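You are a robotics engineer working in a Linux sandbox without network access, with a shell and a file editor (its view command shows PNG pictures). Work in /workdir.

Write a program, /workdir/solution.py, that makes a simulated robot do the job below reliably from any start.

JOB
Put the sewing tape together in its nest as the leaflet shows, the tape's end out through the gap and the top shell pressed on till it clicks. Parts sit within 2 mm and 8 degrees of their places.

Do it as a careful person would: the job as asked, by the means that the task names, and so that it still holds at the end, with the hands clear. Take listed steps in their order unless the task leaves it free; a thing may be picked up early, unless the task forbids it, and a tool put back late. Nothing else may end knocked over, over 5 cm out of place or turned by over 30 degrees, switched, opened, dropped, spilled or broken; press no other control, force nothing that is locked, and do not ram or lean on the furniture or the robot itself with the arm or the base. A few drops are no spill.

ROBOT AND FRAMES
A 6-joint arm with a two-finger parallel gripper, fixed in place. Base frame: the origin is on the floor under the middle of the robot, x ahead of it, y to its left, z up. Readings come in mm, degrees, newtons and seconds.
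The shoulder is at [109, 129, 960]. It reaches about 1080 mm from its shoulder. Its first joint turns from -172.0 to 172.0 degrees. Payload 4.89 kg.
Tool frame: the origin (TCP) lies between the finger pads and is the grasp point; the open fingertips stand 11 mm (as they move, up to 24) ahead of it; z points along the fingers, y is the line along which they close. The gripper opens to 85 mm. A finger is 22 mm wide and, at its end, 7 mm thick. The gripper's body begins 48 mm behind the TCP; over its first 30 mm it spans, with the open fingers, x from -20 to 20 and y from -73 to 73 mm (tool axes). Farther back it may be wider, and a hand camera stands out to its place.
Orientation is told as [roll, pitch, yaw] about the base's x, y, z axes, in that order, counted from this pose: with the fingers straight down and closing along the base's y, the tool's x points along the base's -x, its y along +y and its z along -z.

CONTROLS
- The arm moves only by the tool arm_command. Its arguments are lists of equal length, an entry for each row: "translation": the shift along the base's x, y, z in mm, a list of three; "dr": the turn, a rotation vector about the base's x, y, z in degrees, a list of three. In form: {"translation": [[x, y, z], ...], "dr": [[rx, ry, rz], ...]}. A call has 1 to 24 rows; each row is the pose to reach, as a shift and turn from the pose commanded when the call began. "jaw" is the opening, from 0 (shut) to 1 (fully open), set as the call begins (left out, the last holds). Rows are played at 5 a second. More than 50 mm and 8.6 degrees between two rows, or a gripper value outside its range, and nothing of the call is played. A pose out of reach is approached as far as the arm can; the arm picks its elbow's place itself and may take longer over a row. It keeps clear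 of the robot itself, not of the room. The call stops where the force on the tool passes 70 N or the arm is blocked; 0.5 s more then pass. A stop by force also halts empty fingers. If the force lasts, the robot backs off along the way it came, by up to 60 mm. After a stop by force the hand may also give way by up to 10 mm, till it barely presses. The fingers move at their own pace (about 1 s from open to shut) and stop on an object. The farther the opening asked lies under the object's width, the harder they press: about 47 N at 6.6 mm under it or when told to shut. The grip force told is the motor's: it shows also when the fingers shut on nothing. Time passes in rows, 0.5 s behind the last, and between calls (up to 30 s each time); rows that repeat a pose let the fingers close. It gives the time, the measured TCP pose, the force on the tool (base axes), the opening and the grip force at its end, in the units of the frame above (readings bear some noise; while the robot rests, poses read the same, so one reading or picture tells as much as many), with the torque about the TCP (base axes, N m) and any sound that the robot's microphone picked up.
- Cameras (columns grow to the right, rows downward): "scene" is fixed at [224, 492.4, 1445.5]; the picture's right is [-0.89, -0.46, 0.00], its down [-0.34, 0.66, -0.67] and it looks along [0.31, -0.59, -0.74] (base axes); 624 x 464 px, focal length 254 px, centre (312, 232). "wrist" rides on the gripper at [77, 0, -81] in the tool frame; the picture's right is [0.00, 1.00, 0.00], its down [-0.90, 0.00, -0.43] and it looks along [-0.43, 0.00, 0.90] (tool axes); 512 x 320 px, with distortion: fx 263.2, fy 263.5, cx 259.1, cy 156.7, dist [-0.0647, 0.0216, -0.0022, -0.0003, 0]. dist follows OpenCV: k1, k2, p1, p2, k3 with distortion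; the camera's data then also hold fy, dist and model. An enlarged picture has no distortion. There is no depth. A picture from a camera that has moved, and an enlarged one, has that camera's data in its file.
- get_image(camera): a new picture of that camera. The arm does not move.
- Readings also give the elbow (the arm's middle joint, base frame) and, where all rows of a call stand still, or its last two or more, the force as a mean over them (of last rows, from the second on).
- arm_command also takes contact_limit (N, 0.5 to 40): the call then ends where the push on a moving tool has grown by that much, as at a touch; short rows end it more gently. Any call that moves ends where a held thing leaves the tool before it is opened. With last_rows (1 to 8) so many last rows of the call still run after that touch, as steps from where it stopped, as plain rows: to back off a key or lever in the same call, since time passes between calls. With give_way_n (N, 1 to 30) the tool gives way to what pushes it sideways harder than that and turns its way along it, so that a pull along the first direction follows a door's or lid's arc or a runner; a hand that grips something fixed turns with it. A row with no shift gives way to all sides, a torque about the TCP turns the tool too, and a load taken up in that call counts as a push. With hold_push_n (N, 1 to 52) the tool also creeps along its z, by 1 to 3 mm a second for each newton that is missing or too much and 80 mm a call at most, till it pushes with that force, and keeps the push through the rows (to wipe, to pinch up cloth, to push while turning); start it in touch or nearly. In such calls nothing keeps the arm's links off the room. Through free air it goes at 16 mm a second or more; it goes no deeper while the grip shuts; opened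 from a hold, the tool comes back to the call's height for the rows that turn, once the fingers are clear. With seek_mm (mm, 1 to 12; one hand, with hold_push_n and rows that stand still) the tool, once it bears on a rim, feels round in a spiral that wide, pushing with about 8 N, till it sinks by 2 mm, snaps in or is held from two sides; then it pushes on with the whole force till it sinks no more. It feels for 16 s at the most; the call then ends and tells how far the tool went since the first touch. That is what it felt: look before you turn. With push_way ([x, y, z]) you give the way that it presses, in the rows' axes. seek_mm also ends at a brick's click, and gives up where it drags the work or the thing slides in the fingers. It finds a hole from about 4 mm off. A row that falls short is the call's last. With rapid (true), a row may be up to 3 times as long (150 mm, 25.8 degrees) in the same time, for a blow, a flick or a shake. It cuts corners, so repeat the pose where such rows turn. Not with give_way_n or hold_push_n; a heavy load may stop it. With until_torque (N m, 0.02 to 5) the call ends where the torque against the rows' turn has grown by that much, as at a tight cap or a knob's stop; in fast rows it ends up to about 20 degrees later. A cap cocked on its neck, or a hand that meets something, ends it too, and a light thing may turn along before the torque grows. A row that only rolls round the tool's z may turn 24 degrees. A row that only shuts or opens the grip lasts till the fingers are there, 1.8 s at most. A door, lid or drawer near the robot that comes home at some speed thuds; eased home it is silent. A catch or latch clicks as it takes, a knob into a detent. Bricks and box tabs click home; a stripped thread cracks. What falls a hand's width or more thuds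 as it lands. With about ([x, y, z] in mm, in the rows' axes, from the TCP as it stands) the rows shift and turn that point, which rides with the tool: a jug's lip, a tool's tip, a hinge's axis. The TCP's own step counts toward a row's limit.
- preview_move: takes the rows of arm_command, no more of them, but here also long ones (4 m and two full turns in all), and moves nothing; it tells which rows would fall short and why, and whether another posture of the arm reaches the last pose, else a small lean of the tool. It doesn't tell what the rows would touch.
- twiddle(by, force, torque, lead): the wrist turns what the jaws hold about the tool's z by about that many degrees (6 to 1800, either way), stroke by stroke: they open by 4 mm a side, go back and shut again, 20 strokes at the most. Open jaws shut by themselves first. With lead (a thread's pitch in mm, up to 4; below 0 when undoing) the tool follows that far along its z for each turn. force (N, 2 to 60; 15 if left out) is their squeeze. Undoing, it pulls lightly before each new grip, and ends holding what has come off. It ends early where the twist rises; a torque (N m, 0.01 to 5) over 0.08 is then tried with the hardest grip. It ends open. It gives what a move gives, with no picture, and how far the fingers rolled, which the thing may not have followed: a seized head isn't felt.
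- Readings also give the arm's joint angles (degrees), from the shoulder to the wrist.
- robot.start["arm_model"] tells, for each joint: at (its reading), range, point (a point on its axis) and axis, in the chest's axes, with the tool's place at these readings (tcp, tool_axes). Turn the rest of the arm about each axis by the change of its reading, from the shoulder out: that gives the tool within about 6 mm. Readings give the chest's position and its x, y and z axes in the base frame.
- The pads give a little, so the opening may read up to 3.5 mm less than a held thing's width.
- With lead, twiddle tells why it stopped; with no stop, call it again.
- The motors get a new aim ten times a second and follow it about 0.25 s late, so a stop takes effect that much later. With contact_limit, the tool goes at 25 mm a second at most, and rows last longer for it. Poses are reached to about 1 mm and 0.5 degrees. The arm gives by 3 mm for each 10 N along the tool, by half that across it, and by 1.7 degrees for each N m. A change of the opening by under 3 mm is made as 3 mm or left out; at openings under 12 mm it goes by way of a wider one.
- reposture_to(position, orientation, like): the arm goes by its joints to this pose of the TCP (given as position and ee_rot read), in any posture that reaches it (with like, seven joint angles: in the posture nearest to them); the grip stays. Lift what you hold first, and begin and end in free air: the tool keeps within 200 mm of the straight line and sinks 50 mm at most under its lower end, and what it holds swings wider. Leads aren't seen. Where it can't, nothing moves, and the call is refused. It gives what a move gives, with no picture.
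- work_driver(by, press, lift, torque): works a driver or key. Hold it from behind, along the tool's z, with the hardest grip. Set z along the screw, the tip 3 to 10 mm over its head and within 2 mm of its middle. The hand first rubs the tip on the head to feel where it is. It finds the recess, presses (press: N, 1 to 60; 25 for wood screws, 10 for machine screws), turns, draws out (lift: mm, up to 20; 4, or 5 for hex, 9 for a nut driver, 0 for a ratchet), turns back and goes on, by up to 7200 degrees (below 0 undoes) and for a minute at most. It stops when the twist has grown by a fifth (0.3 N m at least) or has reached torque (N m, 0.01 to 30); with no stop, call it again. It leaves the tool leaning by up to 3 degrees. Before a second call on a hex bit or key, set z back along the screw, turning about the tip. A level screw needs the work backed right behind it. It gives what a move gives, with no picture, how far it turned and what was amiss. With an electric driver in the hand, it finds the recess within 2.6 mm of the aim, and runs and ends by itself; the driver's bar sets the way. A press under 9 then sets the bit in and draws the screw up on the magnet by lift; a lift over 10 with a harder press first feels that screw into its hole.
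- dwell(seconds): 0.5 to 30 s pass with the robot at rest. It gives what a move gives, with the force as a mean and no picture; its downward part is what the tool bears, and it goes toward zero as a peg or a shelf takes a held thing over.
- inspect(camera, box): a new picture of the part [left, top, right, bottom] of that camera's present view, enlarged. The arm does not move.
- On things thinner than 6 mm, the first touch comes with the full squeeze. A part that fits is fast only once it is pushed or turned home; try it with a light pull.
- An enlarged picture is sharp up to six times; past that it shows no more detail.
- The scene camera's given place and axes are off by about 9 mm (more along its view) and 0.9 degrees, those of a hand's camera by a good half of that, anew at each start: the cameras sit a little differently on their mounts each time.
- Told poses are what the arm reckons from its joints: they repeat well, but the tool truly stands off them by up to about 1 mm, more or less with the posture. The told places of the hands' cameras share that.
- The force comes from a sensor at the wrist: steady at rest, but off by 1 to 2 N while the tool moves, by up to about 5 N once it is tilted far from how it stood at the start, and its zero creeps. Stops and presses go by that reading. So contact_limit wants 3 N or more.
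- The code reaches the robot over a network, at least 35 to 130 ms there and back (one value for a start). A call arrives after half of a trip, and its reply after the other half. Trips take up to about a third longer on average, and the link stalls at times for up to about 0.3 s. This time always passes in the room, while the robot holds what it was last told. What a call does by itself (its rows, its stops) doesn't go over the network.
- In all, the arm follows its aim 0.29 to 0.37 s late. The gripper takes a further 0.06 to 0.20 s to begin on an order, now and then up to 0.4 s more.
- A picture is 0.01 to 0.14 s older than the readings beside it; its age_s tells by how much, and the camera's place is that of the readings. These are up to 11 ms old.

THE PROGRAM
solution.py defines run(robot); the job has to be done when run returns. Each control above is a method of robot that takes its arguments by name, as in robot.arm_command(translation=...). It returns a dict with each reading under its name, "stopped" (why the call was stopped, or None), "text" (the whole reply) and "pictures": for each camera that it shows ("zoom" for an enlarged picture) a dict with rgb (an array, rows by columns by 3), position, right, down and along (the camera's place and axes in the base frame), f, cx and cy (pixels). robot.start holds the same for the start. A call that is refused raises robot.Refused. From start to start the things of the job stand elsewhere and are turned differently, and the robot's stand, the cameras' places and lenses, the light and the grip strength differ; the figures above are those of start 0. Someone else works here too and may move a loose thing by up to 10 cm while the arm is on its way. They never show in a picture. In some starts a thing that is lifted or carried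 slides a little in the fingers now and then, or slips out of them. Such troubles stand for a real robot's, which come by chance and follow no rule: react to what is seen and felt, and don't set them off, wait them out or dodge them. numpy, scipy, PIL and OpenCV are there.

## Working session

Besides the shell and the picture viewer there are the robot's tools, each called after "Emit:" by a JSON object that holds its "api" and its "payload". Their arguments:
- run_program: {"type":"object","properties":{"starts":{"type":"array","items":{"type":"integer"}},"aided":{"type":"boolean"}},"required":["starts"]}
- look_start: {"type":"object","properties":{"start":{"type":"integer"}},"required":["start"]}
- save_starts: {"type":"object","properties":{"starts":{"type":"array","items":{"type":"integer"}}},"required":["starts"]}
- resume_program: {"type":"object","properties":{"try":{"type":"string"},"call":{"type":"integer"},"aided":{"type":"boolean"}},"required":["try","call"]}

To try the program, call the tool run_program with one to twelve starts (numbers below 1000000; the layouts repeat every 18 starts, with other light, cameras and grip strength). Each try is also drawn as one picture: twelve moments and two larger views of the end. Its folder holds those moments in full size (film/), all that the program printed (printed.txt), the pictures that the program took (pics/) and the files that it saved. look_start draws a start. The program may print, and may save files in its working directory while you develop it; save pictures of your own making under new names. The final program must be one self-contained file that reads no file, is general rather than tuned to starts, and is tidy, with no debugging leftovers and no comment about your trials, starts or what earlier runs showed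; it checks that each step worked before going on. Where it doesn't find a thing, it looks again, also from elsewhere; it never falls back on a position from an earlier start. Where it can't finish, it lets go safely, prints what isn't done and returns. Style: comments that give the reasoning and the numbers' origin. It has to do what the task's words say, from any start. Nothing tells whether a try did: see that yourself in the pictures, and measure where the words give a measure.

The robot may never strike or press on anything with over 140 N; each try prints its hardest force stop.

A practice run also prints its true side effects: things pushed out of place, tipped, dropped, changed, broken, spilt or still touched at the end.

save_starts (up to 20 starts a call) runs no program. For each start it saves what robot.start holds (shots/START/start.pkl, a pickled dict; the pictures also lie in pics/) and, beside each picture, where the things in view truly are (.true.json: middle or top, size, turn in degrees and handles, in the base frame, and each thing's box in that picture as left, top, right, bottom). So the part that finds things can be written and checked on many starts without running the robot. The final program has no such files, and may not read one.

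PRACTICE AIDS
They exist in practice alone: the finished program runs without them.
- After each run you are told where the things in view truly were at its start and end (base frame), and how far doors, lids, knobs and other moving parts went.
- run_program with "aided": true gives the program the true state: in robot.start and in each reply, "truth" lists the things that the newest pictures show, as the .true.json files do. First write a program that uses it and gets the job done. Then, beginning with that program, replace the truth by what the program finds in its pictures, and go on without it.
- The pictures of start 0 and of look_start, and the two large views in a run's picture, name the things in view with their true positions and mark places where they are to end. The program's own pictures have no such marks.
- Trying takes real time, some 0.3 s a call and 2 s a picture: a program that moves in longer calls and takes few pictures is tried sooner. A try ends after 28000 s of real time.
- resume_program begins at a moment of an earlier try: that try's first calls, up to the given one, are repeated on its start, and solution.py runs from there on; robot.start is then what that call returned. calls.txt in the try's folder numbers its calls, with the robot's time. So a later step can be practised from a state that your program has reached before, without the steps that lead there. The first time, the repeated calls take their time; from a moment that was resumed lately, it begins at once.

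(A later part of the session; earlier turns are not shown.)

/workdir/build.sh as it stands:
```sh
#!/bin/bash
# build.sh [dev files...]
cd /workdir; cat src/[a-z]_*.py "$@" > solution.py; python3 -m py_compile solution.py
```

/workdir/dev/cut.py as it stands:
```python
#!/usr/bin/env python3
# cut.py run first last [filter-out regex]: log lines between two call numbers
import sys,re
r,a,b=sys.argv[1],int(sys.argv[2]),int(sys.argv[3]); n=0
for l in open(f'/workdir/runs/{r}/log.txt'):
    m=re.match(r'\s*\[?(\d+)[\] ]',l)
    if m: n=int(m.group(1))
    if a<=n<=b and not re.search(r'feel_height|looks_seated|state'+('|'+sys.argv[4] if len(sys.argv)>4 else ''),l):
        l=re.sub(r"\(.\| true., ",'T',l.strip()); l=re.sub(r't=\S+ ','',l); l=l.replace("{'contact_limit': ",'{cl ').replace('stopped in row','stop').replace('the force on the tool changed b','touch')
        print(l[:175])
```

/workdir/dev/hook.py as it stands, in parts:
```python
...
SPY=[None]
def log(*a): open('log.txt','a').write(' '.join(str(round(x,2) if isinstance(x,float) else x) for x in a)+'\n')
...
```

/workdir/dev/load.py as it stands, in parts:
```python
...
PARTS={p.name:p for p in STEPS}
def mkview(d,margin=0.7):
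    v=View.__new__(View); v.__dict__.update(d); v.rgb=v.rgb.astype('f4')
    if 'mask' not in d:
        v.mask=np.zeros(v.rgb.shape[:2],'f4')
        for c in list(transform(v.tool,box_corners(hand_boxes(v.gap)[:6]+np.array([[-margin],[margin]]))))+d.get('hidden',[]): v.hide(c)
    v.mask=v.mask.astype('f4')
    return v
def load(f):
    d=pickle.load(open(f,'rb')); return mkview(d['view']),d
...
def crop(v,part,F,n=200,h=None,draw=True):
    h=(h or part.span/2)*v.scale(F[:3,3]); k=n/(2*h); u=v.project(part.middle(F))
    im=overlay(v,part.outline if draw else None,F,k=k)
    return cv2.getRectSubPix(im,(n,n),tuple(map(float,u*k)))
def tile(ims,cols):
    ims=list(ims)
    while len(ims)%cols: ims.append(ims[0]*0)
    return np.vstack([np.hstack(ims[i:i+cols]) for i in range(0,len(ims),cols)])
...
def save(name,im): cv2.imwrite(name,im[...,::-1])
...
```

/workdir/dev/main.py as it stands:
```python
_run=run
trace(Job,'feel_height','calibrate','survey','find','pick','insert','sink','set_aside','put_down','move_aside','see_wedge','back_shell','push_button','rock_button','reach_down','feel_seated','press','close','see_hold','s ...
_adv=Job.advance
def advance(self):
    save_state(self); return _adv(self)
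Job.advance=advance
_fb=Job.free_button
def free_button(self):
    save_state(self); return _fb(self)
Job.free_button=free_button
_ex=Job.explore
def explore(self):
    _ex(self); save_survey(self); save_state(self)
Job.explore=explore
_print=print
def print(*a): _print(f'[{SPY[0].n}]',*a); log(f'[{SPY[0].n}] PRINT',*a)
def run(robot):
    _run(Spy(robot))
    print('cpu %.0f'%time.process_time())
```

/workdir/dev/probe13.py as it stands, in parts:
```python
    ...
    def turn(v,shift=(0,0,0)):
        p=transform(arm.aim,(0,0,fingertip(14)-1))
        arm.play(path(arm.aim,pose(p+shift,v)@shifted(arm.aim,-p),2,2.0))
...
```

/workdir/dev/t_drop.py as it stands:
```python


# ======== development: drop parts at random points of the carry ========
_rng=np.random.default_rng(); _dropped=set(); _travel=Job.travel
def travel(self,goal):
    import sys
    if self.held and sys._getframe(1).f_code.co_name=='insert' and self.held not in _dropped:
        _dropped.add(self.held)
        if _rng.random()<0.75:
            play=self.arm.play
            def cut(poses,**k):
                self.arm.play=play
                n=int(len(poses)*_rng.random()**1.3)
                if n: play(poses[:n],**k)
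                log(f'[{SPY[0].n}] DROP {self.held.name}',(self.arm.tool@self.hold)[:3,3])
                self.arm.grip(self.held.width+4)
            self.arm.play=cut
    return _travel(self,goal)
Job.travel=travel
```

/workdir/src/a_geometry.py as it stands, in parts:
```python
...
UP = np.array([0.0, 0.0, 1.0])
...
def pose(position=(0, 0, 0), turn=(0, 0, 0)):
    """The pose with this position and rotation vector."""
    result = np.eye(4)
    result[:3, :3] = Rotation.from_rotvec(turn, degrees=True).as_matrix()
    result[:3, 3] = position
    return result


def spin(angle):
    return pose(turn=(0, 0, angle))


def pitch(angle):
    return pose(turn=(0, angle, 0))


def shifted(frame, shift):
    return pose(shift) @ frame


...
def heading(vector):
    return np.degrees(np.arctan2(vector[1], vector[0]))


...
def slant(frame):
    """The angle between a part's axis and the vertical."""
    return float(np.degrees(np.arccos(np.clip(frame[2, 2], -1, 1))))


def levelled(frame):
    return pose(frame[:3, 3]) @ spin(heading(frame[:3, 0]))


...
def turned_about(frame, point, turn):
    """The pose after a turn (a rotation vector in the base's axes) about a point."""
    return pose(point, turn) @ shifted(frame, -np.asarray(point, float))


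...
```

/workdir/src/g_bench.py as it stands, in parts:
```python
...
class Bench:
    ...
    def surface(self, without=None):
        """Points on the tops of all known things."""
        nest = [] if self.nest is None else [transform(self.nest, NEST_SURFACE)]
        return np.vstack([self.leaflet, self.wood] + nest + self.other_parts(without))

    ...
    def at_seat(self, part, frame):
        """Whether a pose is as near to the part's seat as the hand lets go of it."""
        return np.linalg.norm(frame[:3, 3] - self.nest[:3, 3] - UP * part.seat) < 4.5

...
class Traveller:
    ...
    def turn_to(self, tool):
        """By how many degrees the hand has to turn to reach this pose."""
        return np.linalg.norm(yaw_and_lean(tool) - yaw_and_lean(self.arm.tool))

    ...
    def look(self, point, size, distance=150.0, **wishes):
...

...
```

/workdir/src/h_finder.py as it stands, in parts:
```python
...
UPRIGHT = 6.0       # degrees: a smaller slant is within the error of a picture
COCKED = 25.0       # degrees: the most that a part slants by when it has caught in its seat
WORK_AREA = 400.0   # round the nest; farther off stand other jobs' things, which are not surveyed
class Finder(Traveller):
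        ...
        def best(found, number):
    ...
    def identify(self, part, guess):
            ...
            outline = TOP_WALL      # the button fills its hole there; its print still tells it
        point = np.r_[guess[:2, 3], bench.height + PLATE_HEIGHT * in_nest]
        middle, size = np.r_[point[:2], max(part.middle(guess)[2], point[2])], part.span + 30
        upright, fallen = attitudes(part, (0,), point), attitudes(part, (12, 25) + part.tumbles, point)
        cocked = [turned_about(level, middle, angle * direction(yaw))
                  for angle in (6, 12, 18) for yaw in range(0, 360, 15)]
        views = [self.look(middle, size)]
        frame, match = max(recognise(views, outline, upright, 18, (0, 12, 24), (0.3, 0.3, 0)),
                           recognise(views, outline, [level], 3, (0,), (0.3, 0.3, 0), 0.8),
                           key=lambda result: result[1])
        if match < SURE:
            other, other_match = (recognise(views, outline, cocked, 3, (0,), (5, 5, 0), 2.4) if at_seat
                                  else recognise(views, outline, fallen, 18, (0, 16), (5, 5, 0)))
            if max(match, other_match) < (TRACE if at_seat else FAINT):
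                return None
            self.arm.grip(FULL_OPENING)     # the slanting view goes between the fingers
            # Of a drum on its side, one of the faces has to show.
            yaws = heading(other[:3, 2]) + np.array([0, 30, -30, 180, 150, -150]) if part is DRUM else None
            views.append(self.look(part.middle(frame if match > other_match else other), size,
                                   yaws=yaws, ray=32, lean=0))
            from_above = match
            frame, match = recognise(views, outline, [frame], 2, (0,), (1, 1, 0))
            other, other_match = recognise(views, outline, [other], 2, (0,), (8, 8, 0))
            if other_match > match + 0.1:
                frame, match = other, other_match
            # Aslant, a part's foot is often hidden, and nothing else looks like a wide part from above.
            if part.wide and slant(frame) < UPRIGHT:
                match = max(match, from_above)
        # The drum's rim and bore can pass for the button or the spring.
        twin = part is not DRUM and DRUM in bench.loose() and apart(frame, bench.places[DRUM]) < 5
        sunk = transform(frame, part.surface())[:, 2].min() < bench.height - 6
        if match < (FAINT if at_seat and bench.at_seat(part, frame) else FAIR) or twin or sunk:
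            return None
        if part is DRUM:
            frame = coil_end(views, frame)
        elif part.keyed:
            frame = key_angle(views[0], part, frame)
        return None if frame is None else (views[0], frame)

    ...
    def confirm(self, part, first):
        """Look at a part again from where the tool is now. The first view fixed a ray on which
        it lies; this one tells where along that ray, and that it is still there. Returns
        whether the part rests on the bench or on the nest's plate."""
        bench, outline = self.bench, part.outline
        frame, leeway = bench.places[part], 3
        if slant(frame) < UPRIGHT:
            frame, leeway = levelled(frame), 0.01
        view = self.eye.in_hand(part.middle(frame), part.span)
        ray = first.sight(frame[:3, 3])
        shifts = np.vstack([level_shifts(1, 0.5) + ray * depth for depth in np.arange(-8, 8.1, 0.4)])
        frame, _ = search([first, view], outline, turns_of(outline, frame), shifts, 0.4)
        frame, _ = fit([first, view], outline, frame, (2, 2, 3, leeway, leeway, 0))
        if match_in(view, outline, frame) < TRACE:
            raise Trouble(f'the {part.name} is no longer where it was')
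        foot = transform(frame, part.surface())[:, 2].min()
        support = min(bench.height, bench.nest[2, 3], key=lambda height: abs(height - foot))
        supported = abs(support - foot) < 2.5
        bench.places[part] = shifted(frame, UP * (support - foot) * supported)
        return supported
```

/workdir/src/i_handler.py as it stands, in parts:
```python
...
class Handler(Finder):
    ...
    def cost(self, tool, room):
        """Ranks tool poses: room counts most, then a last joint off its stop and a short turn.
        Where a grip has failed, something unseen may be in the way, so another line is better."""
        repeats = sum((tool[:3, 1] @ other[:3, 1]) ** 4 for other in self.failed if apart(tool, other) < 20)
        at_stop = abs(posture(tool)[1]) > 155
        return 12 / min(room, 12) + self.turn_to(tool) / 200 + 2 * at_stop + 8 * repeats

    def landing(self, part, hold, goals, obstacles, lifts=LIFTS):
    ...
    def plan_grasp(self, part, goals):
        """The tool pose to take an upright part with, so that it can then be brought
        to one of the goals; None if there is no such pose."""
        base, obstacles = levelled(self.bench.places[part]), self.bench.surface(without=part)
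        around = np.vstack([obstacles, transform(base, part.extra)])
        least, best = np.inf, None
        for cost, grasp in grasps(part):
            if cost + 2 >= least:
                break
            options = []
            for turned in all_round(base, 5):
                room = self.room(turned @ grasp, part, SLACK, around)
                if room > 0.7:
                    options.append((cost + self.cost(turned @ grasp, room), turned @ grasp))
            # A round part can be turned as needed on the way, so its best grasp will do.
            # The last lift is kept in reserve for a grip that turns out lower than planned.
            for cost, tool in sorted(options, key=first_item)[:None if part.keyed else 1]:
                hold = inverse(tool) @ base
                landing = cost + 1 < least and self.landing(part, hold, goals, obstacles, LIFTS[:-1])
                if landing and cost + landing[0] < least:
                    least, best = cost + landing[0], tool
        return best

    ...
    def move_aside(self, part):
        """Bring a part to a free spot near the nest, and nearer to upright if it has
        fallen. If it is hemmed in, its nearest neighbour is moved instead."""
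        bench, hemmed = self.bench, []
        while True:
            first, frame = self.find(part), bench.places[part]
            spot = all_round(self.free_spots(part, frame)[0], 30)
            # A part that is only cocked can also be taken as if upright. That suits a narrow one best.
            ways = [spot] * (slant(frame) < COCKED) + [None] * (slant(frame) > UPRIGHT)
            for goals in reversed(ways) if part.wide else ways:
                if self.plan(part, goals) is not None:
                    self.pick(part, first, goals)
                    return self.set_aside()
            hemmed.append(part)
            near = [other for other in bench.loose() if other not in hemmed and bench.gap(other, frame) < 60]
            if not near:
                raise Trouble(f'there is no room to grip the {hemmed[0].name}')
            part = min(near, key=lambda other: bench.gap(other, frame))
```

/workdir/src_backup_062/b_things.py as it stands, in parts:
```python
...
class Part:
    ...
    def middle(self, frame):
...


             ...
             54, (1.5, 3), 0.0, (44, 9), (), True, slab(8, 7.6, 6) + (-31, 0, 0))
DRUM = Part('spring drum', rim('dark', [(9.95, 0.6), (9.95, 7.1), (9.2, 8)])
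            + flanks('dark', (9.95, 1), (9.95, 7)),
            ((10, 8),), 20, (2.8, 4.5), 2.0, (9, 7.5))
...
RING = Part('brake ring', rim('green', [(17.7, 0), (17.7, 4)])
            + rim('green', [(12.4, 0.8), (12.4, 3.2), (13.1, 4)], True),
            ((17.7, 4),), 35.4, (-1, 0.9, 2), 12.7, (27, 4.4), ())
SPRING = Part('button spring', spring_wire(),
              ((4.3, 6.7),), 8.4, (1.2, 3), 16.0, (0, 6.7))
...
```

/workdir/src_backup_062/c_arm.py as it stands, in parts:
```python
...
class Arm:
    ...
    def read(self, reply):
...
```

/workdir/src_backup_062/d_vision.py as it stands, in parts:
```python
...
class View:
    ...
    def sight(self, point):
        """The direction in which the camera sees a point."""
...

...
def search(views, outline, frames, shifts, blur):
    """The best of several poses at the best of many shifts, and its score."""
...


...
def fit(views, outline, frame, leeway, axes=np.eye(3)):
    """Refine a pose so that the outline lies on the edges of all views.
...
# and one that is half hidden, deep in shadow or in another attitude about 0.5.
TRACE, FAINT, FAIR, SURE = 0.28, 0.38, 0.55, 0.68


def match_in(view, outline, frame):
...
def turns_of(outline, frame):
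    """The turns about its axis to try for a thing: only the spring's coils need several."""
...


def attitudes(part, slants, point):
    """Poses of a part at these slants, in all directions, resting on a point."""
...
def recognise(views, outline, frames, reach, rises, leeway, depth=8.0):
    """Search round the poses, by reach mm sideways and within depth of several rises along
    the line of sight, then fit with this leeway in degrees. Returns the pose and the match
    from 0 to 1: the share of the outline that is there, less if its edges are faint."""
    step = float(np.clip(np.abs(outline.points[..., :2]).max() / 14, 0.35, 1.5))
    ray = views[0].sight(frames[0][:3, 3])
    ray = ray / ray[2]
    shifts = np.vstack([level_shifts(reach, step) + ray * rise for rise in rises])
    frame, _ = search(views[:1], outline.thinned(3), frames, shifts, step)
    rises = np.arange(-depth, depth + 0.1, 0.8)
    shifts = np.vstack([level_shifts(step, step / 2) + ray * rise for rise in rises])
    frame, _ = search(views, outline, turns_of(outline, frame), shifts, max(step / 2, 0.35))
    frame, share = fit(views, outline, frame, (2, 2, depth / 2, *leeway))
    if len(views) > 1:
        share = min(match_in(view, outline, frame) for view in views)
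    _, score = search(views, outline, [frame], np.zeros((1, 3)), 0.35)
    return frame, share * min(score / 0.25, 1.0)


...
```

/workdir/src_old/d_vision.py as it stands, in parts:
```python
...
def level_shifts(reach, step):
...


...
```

```bash
cd /workdir && cat > /tmp/w/sub.py <<'E'
def sub(p,old,new):
    s=open(p).read(); assert s.count(old)==1,(p,s.count(old),old); open(p,'w').write(s.replace(old,new))
E
python3 - <<'E'
exec(open('/tmp/w/sub.py').read())
sub('src/d_vision.py','''    rises = np.arange(-depth, depth + 0.1, 0.8)
    shifts =''','''    if outline.colour == 'wire':    # the coils may have fitted at a wrong turn, a coil farther on
        frame, _ = search(views[:1], outline, turns_of(outline, frame), level_shifts(3.5, 0.25), 0.3)
    rises = np.arange(-depth, depth + 0.1, 0.8)
    shifts =''')
sub('src/h_finder.py','''            other, other_match = recognise(views, outline, [other], 2, (0,), (8, 8, 0))
''','''            # From above, a part that slants the opposite way looks nearly the same.
            opposite = turned_about(other, part.middle(other), 180 * views[0].sight(part.middle(other)))
            other, other_match = max((recognise(views, outline, [each], 2, (0,), (8, 8, 0))
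                                      for each in (other, opposite)), key=match_of)
''')
sub('src/h_finder.py','''(0.3, 0.3, 0), 0.8),
                           key=lambda result: result[1])''','''(0.3, 0.3, 0), 0.8), key=match_of)''')
sub('src/d_vision.py','''0.28, 0.38, 0.55, 0.68
''','''0.28, 0.38, 0.55, 0.68
match_of = itemgetter(1)    # of a recognised pose
''')
sub('src/h_finder.py','''        supported = abs(support - foot) < 2.5
''','''        supported = abs(support - foot) < 2.5 and not UPRIGHT < slant(frame) < COCKED
''')
sub('src/h_finder.py','''whether the part rests on the bench or''','''whether the part rests flat on the bench or''')
sub('src/h_finder.py','''COCKED = 25.0       # degrees: the most that a part slants by when it has caught in its seat''','''COCKED = 30.0       # degrees: the most that a part slants by when it has caught on an edge''')
sub('src/i_handler.py','''        """The tool pose to take an upright part with, so that it can then be brought
        to one of the goals; None if there is no such pose."""
        base, obstacles = levelled(self.bench.places[part]), self.bench.surface(without=part)
''','''        """The tool pose to take an upright or cocked part with, so that it can then be
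        brought to one of the goals; None if there is no such pose."""
        base, obstacles = self.bench.places[part], self.bench.surface(without=part)
        base = base if slant(base) > UPRIGHT else levelled(base)
''')
sub('src/i_handler.py','''        """Ranks tool poses: room counts most, then a last joint off its stop and a short turn.
        Where a grip has failed, something unseen may be in the way, so another line is better."""
''','''        """Ranks tool poses: room counts most, then a level closing line, a last joint off its
        stop and a short turn. Where a grip has failed, something unseen may be in the way, so
        another closing line is better."""
''')
sub('src/i_handler.py','''        return 12 / min(room, 12) + self.turn_to(tool) / 200 + 2 * at_stop + 8 * repeats
''','''        return 12 / min(room, 12) + 9 * abs(tool[2, 1]) + 2 * at_stop + self.turn_to(tool) / 200 + 8 * repeats
''')
sub('src/i_handler.py','''            # A part that is only cocked can also be taken as if upright. That suits a narrow one best.''','''            # A part that is only cocked can also be taken like an upright one; a narrow one best so.''')
sub('dev/hook.py','''def print(*a): _print(f'[{SPY[0].n}]',*a); log(''','''def print(*a): ('slipped out' in str(a[0]) or 'no longer' in str(a[0]) or _print(f'[{SPY[0].n}]',*a)); log(''')
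E
cat > /tmp/w/two.py <<'E'
exec(open('/workdir/dev/load.py').read())
from multiprocessing import Pool
import re
def job(a):
    f,old=a; d=pickle.load(open(f,'rb')); part=PARTS[d['part']]; vs=[mkview(d['views'][0]),mkview(d['view'])]; t=d['truth']
    if t is None or t['tilt']<8: return
    v=vs[0]; c=np.array(v.mask.shape[::-1])/2; r=v.camera[:3,:3]@np.r_[(c-v.centre)/v.focal,1]; p=v.camera[:3,3]+r*(730+part.height/2-v.camera[2,3])/r[2]; p[2]=730
    if np.hypot(*(p-t['centre'])[:2])>16: return
    o,m=recognise(vs[:1],part.outline,attitudes(part,(12,25)+part.tumbles,p),18,(0,16),(5,5,0))
    opp=turned_about(o,part.middle(o),180*v.sight(part.middle(o)))
    R=[recognise(vs,part.outline,[e],2,(0,),(8,8,0)) for e in (o,opp)]; F,m2=max(R,key=match_of)
    return f"{f[-17:-4]} {part.name[-6:]} tilt {t['tilt']} old {d['share']:.2f} | top {m:.2f} two {R[0][1]:.2f} {R[1][1]:.2f} slant {slant(F):.0f} err {np.linalg.norm((part.middle(F)-t['centre'])[:2]):.1f}"
J=[]
for r in sorted(glob.glob(f'/workdir/runs/{sys.argv[1]}_*')):
    L=[l for l in open(r+'/log.txt') if ' rec' in l]
    for i,l in enumerate(L[:-2]):
        if re.search(r' rec\d\d',l):
            n=int(re.search(r'#(\d+)',L[i+2]).group(1)); f=f'{r}/n{n:03d}.pkl'
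            d=pickle.load(open(f,'rb'))
            if d['views'] and d['part']: J.append((f,0))
with Pool(4) as P:
    for x in P.map(job,J):
        if x: print(x)
E
OMP_NUM_THREADS=1 python3 /tmp/w/two.py 068
```

```text
start104/n051 spool tilt 13 old 0.80 | top 0.82 two 0.80 0.81 slant 12 err 7.5
start104/n056 spool tilt 13 old 0.83 | top 0.82 two 0.81 0.84 slant 10 err 7.2
start104/n116 button tilt 180 old 0.74 | top 0.97 two 0.74 0.74 slant 176 err 0.0
start104/n121 button tilt 180 old 0.76 | top 0.96 two 0.74 0.76 slant 176 err 0.2
start104/n133 button tilt 180 old 0.76 | top 0.85 two 0.76 0.77 slant 176 err 1.2
start105/n028  shell tilt 14 old 0.71 | top 0.88 two 0.75 0.11 slant 15 err 3.3
start105/n033  shell tilt 14 old 0.75 | top 0.86 two 0.76 0.11 slant 15 err 3.3
start106/n076 spool tilt 19 old 0.82 | top 0.83 two 0.82 0.16 slant 19 err 7.2
start106/n081 spool tilt 19 old 0.86 | top 0.83 two 0.82 0.24 slant 18 err 7.1
start106/n110 e ring tilt 23 old 0.08 | top 0.58 two 0.58 0.15 slant 22 err 0.9
start106/n115 e ring tilt 23 old 0.58 | top 0.65 two 0.60 0.08 slant 22 err 1.1
start106/n120 e ring tilt 23 old 0.14 | top 0.65 two 0.61 0.08 slant 22 err 1.1
start106/n125 e ring tilt 23 old 0.61 | top 0.60 two 0.08 0.62 slant 23 err 1.0
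start107/n094 button tilt 180 old 0.76 | top 0.92 two 0.74 0.74 slant 176 err 0.8
start107/n099 button tilt 180 old 0.77 | top 0.95 two 0.76 0.76 slant 176 err 0.6
start107/n111 button tilt 180 old 0.73 | top 0.90 two 0.73 0.73 slant 176 err 0.6
start108/n034  shell tilt 19 old 0.82 | top 0.86 two 0.78 0.11 slant 20 err 2.8
start108/n039  shell tilt 19 old 0.78 | top 0.69 two 0.07 0.76 slant 20 err 2.8
start108/n110 spool tilt 16 old 0.83 | top 0.67 two 0.83 0.58 slant 16 err 8.2
start108/n162 spring tilt 90 old 0.31 | top 0.40 two 0.25 0.20 slant 91 err 1.9
start108/n185 spring tilt 90 old 0.22 | top 0.44 two 0.20 0.18 slant 91 err 2.0
start108/n211 spring tilt 90 old 0.25 | top 0.45 two 0.33 0.14 slant 89 err 1.8
start108/n258 spring tilt 90 old 0.27 | top 0.44 two 0.26 0.40 slant 89 err 1.5
start110/n037 g drum tilt 90 old 0.64 | top 0.47 two 0.65 0.47 slant 87 err 0.6
start110/n042 g drum tilt 90 old 0.60 | top 0.56 two 0.57 0.56 slant 87 err 0.6
start110/n119 button tilt 180 old 0.72 | top 0.96 two 0.72 0.73 slant 177 err 0.1
start110/n124 button tilt 180 old 0.73 | top 0.95 two 0.72 0.74 slant 173 err 0.2
start111/n022 button tilt 180 old 0.72 | top 0.85 two 0.74 0.74 slant 172 err 1.1
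start111/n093 button tilt 180 old 0.63 | top 0.86 two 0.62 0.65 slant 172 err 1.4
start111/n098 button tilt 180 old 0.51 | top 0.95 two 0.57 0.53 slant 170 err 1.1
start111/n103 button tilt 180 old 0.75 | top 0.88 two 0.74 0.74 slant 179 err 0.9
start111/n113 button tilt 180 old 0.47 | top 0.84 two 0.74 0.72 slant 179 err 0.4
start111/n118 button tilt 180 old 0.74 | top 0.98 two 0.74 0.72 slant 179 err 0.5
start111/n123 button tilt 180 old 0.69 | top 0.88 two 0.69 0.70 slant 174 err 0.7
start111/n136 button tilt 180 old 0.74 | top 0.85 two 0.74 0.68 slant 176 err 0.6
start111/n141 button tilt 180 old 0.74 | top 0.85 two 0.74 0.74 slant 175 err 0.7
start111/n148 button tilt 180 old 0.71 | top 0.85 two 0.69 0.71 slant 175 err 1.0
start111/n153 button tilt 180 old 0.68 | top 0.86 two 0.68 0.67 slant 175 err 0.9
start112/n097 button tilt 180 old 0.78 | top 0.95 two 0.78 0.78 slant 175 err 0.3
start112/n102 button tilt 180 old 0.74 | top 0.87 two 0.74 0.74 slant 177 err 0.6
start113/n111 button tilt 180 old 0.73 | top 0.91 two 0.73 0.73 slant 175 err 0.8
start113/n116 button tilt 180 old 0.74 | top 0.94 two 0.74 0.74 slant 175 err 0.8
start114/n048 g drum tilt 90 old 0.73 | top 0.58 two 0.78 0.67 slant 89 err 1.0
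start114/n053 g drum tilt 90 old 0.79 | top 0.71 two 0.71 0.81 slant 86 err 1.0
start114/n115 e ring tilt 22 old 0.10 | top 0.53 two 0.07 0.58 slant 22 err 0.1
start114/n120 e ring tilt 22 old 0.06 | top 0.59 two 0.60 0.08 slant 22 err 0.1
start114/n144 e ring tilt 22 old 0.08 | top 0.58 two 0.57 0.09 slant 22 err 0.4
start114/n149 e ring tilt 22 old 0.08 | top 0.57 two 0.57 0.07 slant 23 err 0.1
start114/n172 e ring tilt 22 old 0.09 | top 0.60 two 0.06 0.59 slant 23 err 0.2
start114/n200 e ring tilt 22 old 0.56 | top 0.61 two 0.08 0.57 slant 22 err 0.1
start114/n205 e ring tilt 22 old 0.10 | top 0.54 two 0.07 0.58 slant 22 err 0.2
start114/n210 e ring tilt 22 old 0.06 | top 0.56 two 0.53 0.09 slant 23 err 0.1
start114/n233 e ring tilt 22 old 0.59 | top 0.58 two 0.03 0.63 slant 22 err 0.2
start114/n246 e ring tilt 23 old 0.66 | top 0.67 two 0.67 0.12 slant 22 err 0.4
start114/n251 e ring tilt 23 old 0.75 | top 0.68 two 0.08 0.74 slant 22 err 0.6
start114/n258 e ring tilt 23 old 0.63 | top 0.60 two 0.06 0.63 slant 22 err 0.5
start114/n263 e ring tilt 23 old 0.07 | top 0.65 two 0.08 0.71 slant 22 err 0.6
start114/n268 e ring tilt 23 old 0.07 | top 0.57 two 0.58 0.10 slant 23 err 0.4
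start114/n291 e ring tilt 23 old 0.62 | top 0.53 two 0.07 0.60 slant 22 err 0.2
start114/n298 e ring tilt 22 old 0.10 | top 0.56 two 0.06 0.55 slant 22 err 0.4
start114/n303 e ring tilt 22 old 0.56 | top 0.57 two 0.56 0.08 slant 22 err 0.5
start114/n308 e ring tilt 22 old 0.08 | top 0.56 two 0.09 0.58 slant 22 err 0.4
start114/n313 e ring tilt 22 old 0.09 | top 0.57 two 0.57 0.06 slant 22 err 0.2
start114/n336 e ring tilt 22 old 0.63 | top 0.62 two 0.62 0.10 slant 22 err 0.4
start114/n343 e ring tilt 23 old 0.05 | top 0.62 two 0.06 0.68 slant 23 err 0.4
start114/n348 e ring tilt 23 old 0.06 | top 0.62 two 0.05 0.67 slant 22 err 0.2
start114/n371 e ring tilt 23 old 0.61 | top 0.62 two 0.12 0.60 slant 23 err 0.3
start114/n376 e ring tilt 23 old 0.06 | top 0.65 two 0.12 0.65 slant 23 err 0.3
start114/n381 e ring tilt 23 old 0.06 | top 0.62 two 0.06 0.64 slant 23 err 0.5
start114/n404 e ring tilt 23 old 0.06 | top 0.59 two 0.06 0.59 slant 23 err 0.3
start114/n432 e ring tilt 23 old 0.07 | top 0.63 two 0.10 0.67 slant 23 err 0.4
start114/n482 e ring tilt 23 old 0.62 | top 0.62 two 0.62 0.10 slant 23 err 0.4
start114/n537  shell tilt 15 old 0.95 | top 0.97 two 0.95 0.20 slant 15 err 0.6
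start114/n542  shell tilt 15 old 0.91 | top 0.96 two 0.93 0.91 slant 15 err 0.4Traceback (most recent call last):
  File "<stdin>", line 42, in <module>
  File "<string>", line 2, in sub
AssertionError: ('dev/hook.py', 0, "def print(*a): _print(f'[{SPY[0].n}]',*a); log(")
```

```bash
cd /workdir && python3 - <<'E'
exec(open('/tmp/w/sub.py').read())
sub('dev/main.py','''def print(*a): _print(f'[{SPY[0].n}]',*a); log(''','''def print(*a): ('slipped out' in str(a[0]) or 'no longer' in str(a[0]) or _print(f'[{SPY[0].n}]',*a)); log(''')
E
cat > /tmp/w/sp.py <<'E'
exec(open('/workdir/dev/load.py').read())
ims=[]
for n in (162,211):
    d=pickle.load(open(f'/workdir/runs/068_start108/n{n}.pkl','rb')); vs=[mkview(d['views'][0]),mkview(d['view'])]
    fr=[]
    for yaw in range(55,80,4):
        for s in range(0,360,20):
            F=spin(yaw)@pitch(90)@spin(s); fr.append(shifted(F,np.array([741,299,734.4])-SPRING.middle(F)))
    for k in ([0],[1],[0,1]):
        V=[vs[i] for i in k]
        F,sc=search(V,SPRING.outline,fr,level_shifts(1.2,0.15),0.3)
        G,m=fit(V,SPRING.outline,F,(1,1,1,5,5,0)); print(n,k,SPRING.middle(F),heading(F[:3,2]),'score %.2f match %.2f'%(sc,m))
        if len(k)==1:
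            V[0].rgb=V[0].rgb*1.0; ims+=[crop(V[0],SPRING,G,300,h=7,draw=False),crop(V[0],SPRING,G,300,h=7)]
    print('old',search(vs[:1],SPRING.outline,[d['frame']],level_shifts(.6,.15),0.3)[1])
save('/workdir/pics/v1.png',tile(ims,4))
E
python3 /tmp/w/sp.py; grep -l "button spring.*, 90)" runs/0[3-6]*/log.txt
```

```text
162 [0] [742.2 297.8 734.4] 63.0 score 0.03 match 0.17
162 [1] [741.3  299.75 734.4 ] 67.0 score 0.08 match 0.25
162 [0, 1] [741.3  299.75 734.4 ] 67.0 score 0.04 match 0.09
old 0.2124110592736138
211 [0] [741.3 298.4 734.4] 66.99999999999999 score 0.03 match 0.19
211 [1] [741.6  299.45 734.4 ] 59.00000000000001 score 0.08 match 0.24
211 [0, 1] [741.6  299.45 734.4 ] 59.00000000000001 score 0.04 match 0.10
old 0.21968327628241646
runs/049_start9/log.txt
runs/068_start108/log.txt
```

View /workdir/pics/v1.png

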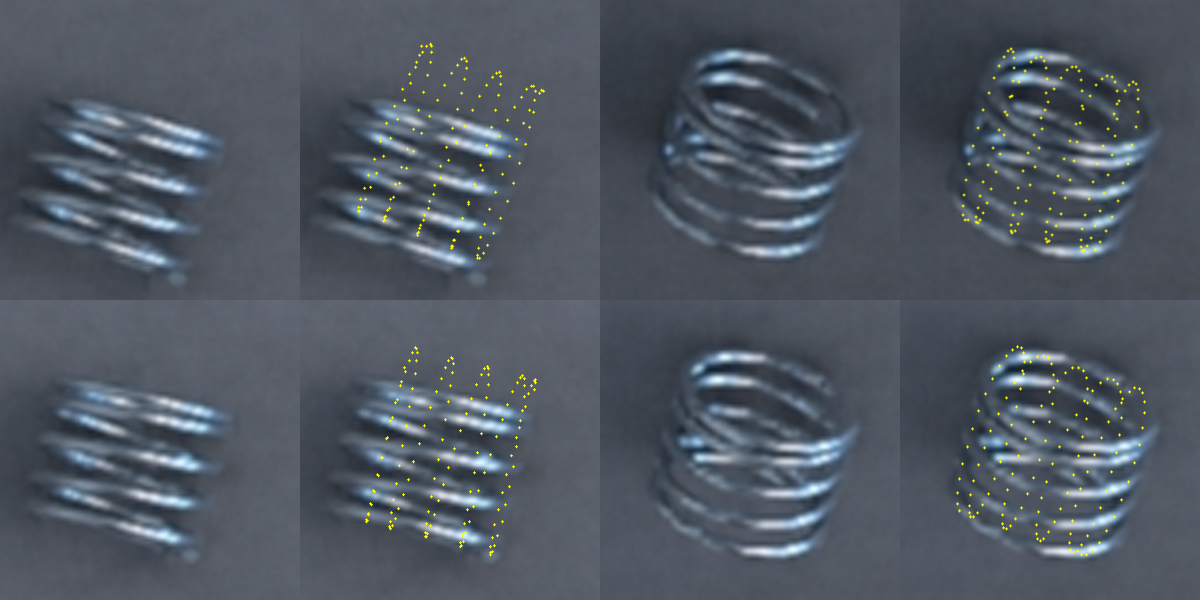

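```bash
cd /workdir && sed -i 's/range(55,80,4)/range(145,170,3)/; s/level_shifts(1.2,0.15)/level_shifts(2.5,0.15)/' /tmp/w/sp.py && python3 /tmp/w/sp.py
```

```text
162 [0] [741.05 299.35 734.4 ] 157.0 score 0.27 match 0.56
162 [1] [741.2 299.5 734.4] 157.0 score 0.27 match 0.70
162 [0, 1] [741.2 299.5 734.4] 157.0 score 0.22 match 0.67
old 0.2124110592736138
211 [0] [741.05 299.5  734.4 ] 157.0 score 0.27 match 0.61
211 [1] [741.5  299.35 734.4 ] 157.0 score 0.28 match 0.65
211 [0, 1] [741.05 299.35 734.4 ] 160.0 score 0.18 match 0.39
old 0.21968327628241646
```

View /workdir/pics/v1.png

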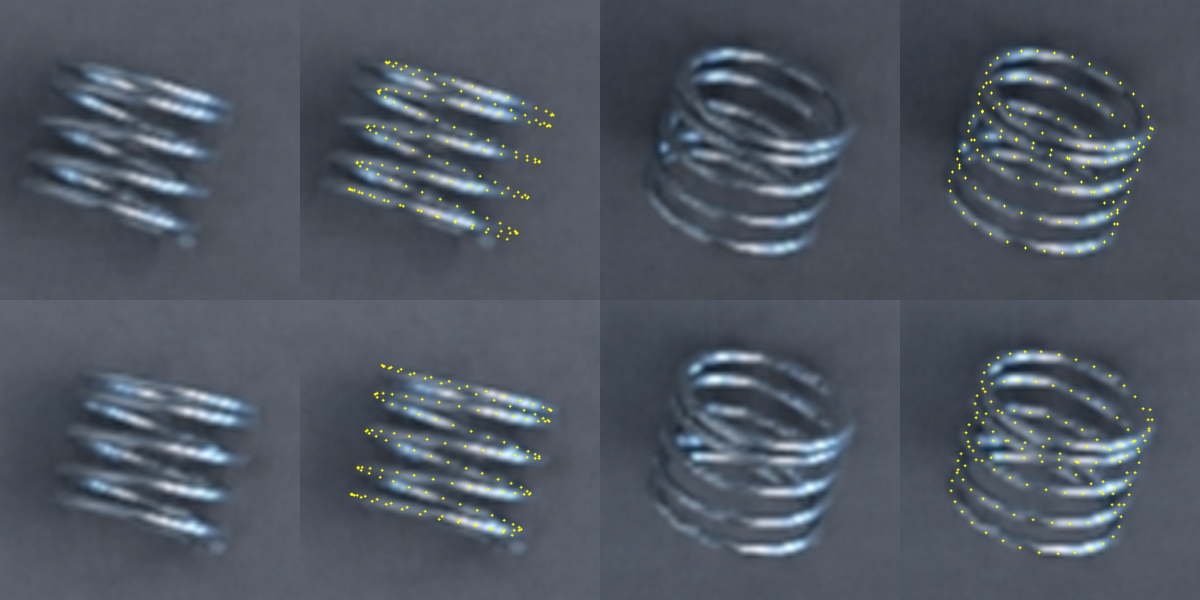

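```bash
cd /workdir && python3 - <<'E'
exec(open('/tmp/w/sub.py').read())
sub('src/d_vision.py','''    if outline.colour == 'wire':    # the coils may have fitted at a wrong turn, a coil farther on
        frame, _ = search(views[:1], outline, turns_of(outline, frame), level_shifts(3.5, 0.25), 0.3)
    rises = np.arange(-depth, depth + 0.1, 0.8)
    shifts = np.vstack([level_shifts(step, step / 2) + ray * rise for rise in rises])
''','''    doubt = step
    if outline.colour == 'wire' and slant(frame) > 45:
        # Coils seen edgeways fit only at the exact heading, and hardly tell where they end.
        frames = [turned_about(each, frame[:3, 3], UP * yaw)
                  for each in turns_of(outline, frame) for yaw in range(-12, 13, 3)]
        frame, doubt = search(views[:1], outline, frames, level_shifts(3.5, 0.25), 0.3)[0], 4 * step
    rises = np.arange(-depth, depth + 0.1, 0.8)
    shifts = np.vstack([level_shifts(doubt, step / 2) + ray * rise for rise in rises])
''')
sub('src/h_finder.py','''            # Of a drum on its side, one of the faces has to show.
            yaws = heading(other[:3, 2]) + np.array([0, 30, -30, 180, 150, -150]) if part is DRUM else None
            views.append(self.look(part.middle(frame if match > other_match else other), size,
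                                   yaws=yaws, ray=32, lean=0))
''','''            # Of a drum or a spring on its side, one of the ends has to show.
            yaws = heading(other[:3, 2]) + np.array([0, 30, -30, 180, 150, -150])
            views.append(self.look(part.middle(frame if match > other_match else other), size,
                                   yaws=yaws if part in (DRUM, SPRING) else None, ray=32, lean=0))
''')
sub('src/h_finder.py','''        if match < (FAINT if at_seat and bench.at_seat(part, frame) else FAIR) or twin or sunk:
''','''        # Nothing else is green like the ring or coiled like the spring.
        unmistakable = part in (RING, SPRING) or at_seat and bench.at_seat(part, frame)
        if match < (FAINT if unmistakable else FAIR) or twin or sunk:
''')
E
sed -i "s/if d\['views'\] and d\['part'\]:/if d['views'] and d['part'] and sys.argv[2] in d['part']:/" /tmp/w/two.py; OMP_NUM_THREADS=1 python3 /tmp/w/two.py 068 "button spring";  OMP_NUM_THREADS=1 python3 /tmp/w/two.py 049 "button spring"
```

```text
start108/n162 spring tilt 90 old 0.31 | top 0.50 two 0.44 0.58 slant 90 err 0.5
start108/n185 spring tilt 90 old 0.22 | top 0.57 two 0.59 0.51 slant 90 err 0.4
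start108/n211 spring tilt 90 old 0.25 | top 0.61 two 0.61 0.61 slant 90 err 0.4
start108/n258 spring tilt 90 old 0.27 | top 0.69 two 0.41 0.63 slant 90 err 0.6
9_start9/n095 spring tilt 90 old 0.65 | top 0.65 two 0.61 0.68 slant 90 err 0.9
9_start9/n100 spring tilt 90 old 0.71 | top 0.81 two 0.21 0.15 slant 90 err 1.9
```

```bash
cd /workdir && cat > /tmp/w/sp2.py <<'E'
exec(open('/workdir/dev/load.py').read())
d=pickle.load(open('/workdir/runs/049_start9/n100.pkl','rb')); vs=[mkview(d['views'][0]),mkview(d['view'])]; part=SPRING
print('old',part.middle(d['frame']),heading(d['frame'][:3,2]),d['truth']['centre'],'sight2',heading(vs[1].sight(d['frame'][:3,3])))
p=np.r_[part.middle(d['frame'])[:2],730]
o,m=recognise(vs[:1],part.outline,attitudes(part,(12,25)+part.tumbles,p),18,(0,16),(5,5,0)); print(part.middle(o),heading(o[:3,2]),m)
o,m=recognise(vs,part.outline,[o],2,(0,),(8,8,0)); print(part.middle(o),heading(o[:3,2]),m)
v=vs[0]; c=np.array(v.mask.shape[::-1])/2; r=v.camera[:3,:3]@np.r_[(c-v.centre)/v.focal,1]; p=v.camera[:3,3]+r*(730+part.height/2-v.camera[2,3])/r[2]; p[2]=730
o,m=recognise(vs[:1],part.outline,attitudes(part,(12,25)+part.tumbles,p),18,(0,16),(5,5,0)); print(part.middle(o),heading(o[:3,2]),m)
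o,m=recognise(vs,part.outline,[o],2,(0,),(8,8,0)); print(part.middle(o),heading(o[:3,2]),m)
E
python3 /tmp/w/sp2.py
```

```text
old [623.56 121.66 733.82] 179.99975952485977 [623.0, 122.0, 734.0] sight2 0.28436652473234464
[623.36 122.37 735.07] 176.99964449544674 0.5648148148148148
[623.54 121.61 733.81] 177.00362194212937 0.638888888888889
[623.5  121.61 736.36] 0.0002898302179643253 0.8148148148148149
[623.48 120.15 733.11] 2.993159083392069 0.2084068839932665
```

```bash
cd /workdir && sed -i 's/0.3)\[0\], 4 \* step/0.3)[0], 8 * step/' src/d_vision.py && time python3 /tmp/w/sp2.py;  OMP_NUM_THREADS=1 python3 /tmp/w/two.py 068 "button spring";  OMP_NUM_THREADS=1 python3 /tmp/w/two.py 049 "button spring"; python3 dev/cut.py 068_start105 186 330 | grep -E "DROP|confirm spring drum \[|PRINT|jaw': 0.188" | sed -e 's/spring drum//' | cut -c1-150
```

```text
old [623.56 121.66 733.82] 179.99975952485977 [623.0, 122.0, 734.0] sight2 0.28436652473234464
[623.36 122.37 735.07] 176.99964449544674 0.5648148148148148
[623.54 121.61 733.81] 177.00362194212937 0.638888888888889
[623.5  121.61 736.36] 0.0002898302179643253 0.8148148148148149
[623.53 121.85 733.76] 2.9620810713118653 0.5405836836300759
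start108/n162 spring tilt 90 old 0.31 | top 0.50 two 0.44 0.58 slant 90 err 0.5
start108/n185 spring tilt 90 old 0.22 | top 0.57 two 0.60 0.50 slant 90 err 0.4
start108/n211 spring tilt 90 old 0.25 | top 0.61 two 0.61 0.61 slant 90 err 0.4
start108/n258 spring tilt 90 old 0.27 | top 0.69 two 0.41 0.63 slant 90 err 0.6
9_start9/n095 spring tilt 90 old 0.65 | top 0.65 two 0.64 0.68 slant 90 err 0.9
9_start9/n100 spring tilt 90 old 0.71 | top 0.81 two 0.54 0.54 slant 90 err 0.6
[186] DROP  [849.25 323.7  770.95]
[187] PRINT the  slipped out of the fingers; trying again
[223] #68 confirm  [856.44 395.72 733.06] yaw 0.0 slant 0.0 match 0.53 T[857.0, 396.0, 734.0], [730.0, 738.0], 129.0, 0)
[223] #69 confirm  [856.53 395.58 732.27] yaw 0.0 slant 0.0 match 0.65 T[857.0, 396.0, 734.0], [730.0, 738.0], 129.0, 0)
226 rows=4 {'jaw': 0.188} -> [855.4, 387.5, 763.1] [0.1, 37.8, -94.7] F=[-0.2, 0.3, -1.2] gap=15.5 g=0.1
[227] PRINT the fingers did not close on the ; trying again
[265] #77 confirm  [856.07 396.16 735.21] yaw 0.0 slant 0.0 match 0.42 T[856.0, 396.0, 734.0], [730.0, 738.0], 129.0, 0)
[265] #78 confirm  [856.47 396.44 734.99] yaw -0.0 slant 0.0 match 0.47 T[856.0, 396.0, 734.0], [730.0, 738.0], 129.0, 0)
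269 rows=4 {'jaw': 0.188} -> [855.6, 396.3, 762.0] [-0.2, 0.2, 84.7] F=[-0.2, 0.3, 0.6] gap=15.5 g=0.1
[270] PRINT the fingers did not close on the ; trying again
[293] #91 confirm  [856.15 396.14 734.95] yaw -0.0 slant 0.0 match 0.44 T[856.0, 396.0, 734.0], [730.0, 738.0], 129.0, 0)
[293] #92 confirm  [856.52 396.63 735.6 ] yaw -0.0 slant 0.1 match 0.57 T[856.0, 396.0, 734.0], [730.0, 738.0], 129.0, 0)
297 rows=4 {'jaw': 0.188} -> [856.3, 396.2, 763.6] [0.3, 0.1, 85.1] F=[-0.1, 0.3, 0.4] gap=15.5 g=0.1
[298] PRINT the fingers did not close on the ; trying again
[310] #97 confirm  [855.8  395.96 729.21] yaw -0.0 slant 0.0 match 0.53 T[856.0, 396.0, 734.0], [730.0, 738.0], 129.0, 0)
[310] #98 confirm  [856.12 395.96 729.22] yaw 0.0 slant 0.2 match 0.89 T[856.0, 396.0, 734.0], [730.0, 738.0], 129.0, 0)
313 rows=4 {'jaw': 0.188} -> [856.8, 388.9, 757.2] [0.1, 0.1, 95.1] F=[0.1, 0.1, 0.6] gap=20.1 g=16.8
[325] #101 confirm  [810.73 356.79 729.46] yaw -0.0 slant 0.0 match 0.94 T[811.0, 357.0, 734.0], [730.0, 738.0], 124.0, 0)
[325] #102 confirm  [810.92 356.67 729.88] yaw 0.0 slant 0.3 match 0.93 T[811.0, 357.0, 734.0], [730.0, 738.0], 124.0, 0)
329 rows=4 {'jaw': 0.188} -> [810.7, 356.9, 756.7] [-0.1, 0.1, 134.8] F=[-0.7, 0.1, -0.3] gap=19.5 g=18.1
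real	0m13.715s
user	0m14.750s
sys	0m1.841s
```

```bash
cd /workdir && awk 'length>110{print FILENAME": "FNR}' src/*.py; ./build.sh dev/hook.py dev/t_drop.py dev/main.py
```

```text
(no output)
```

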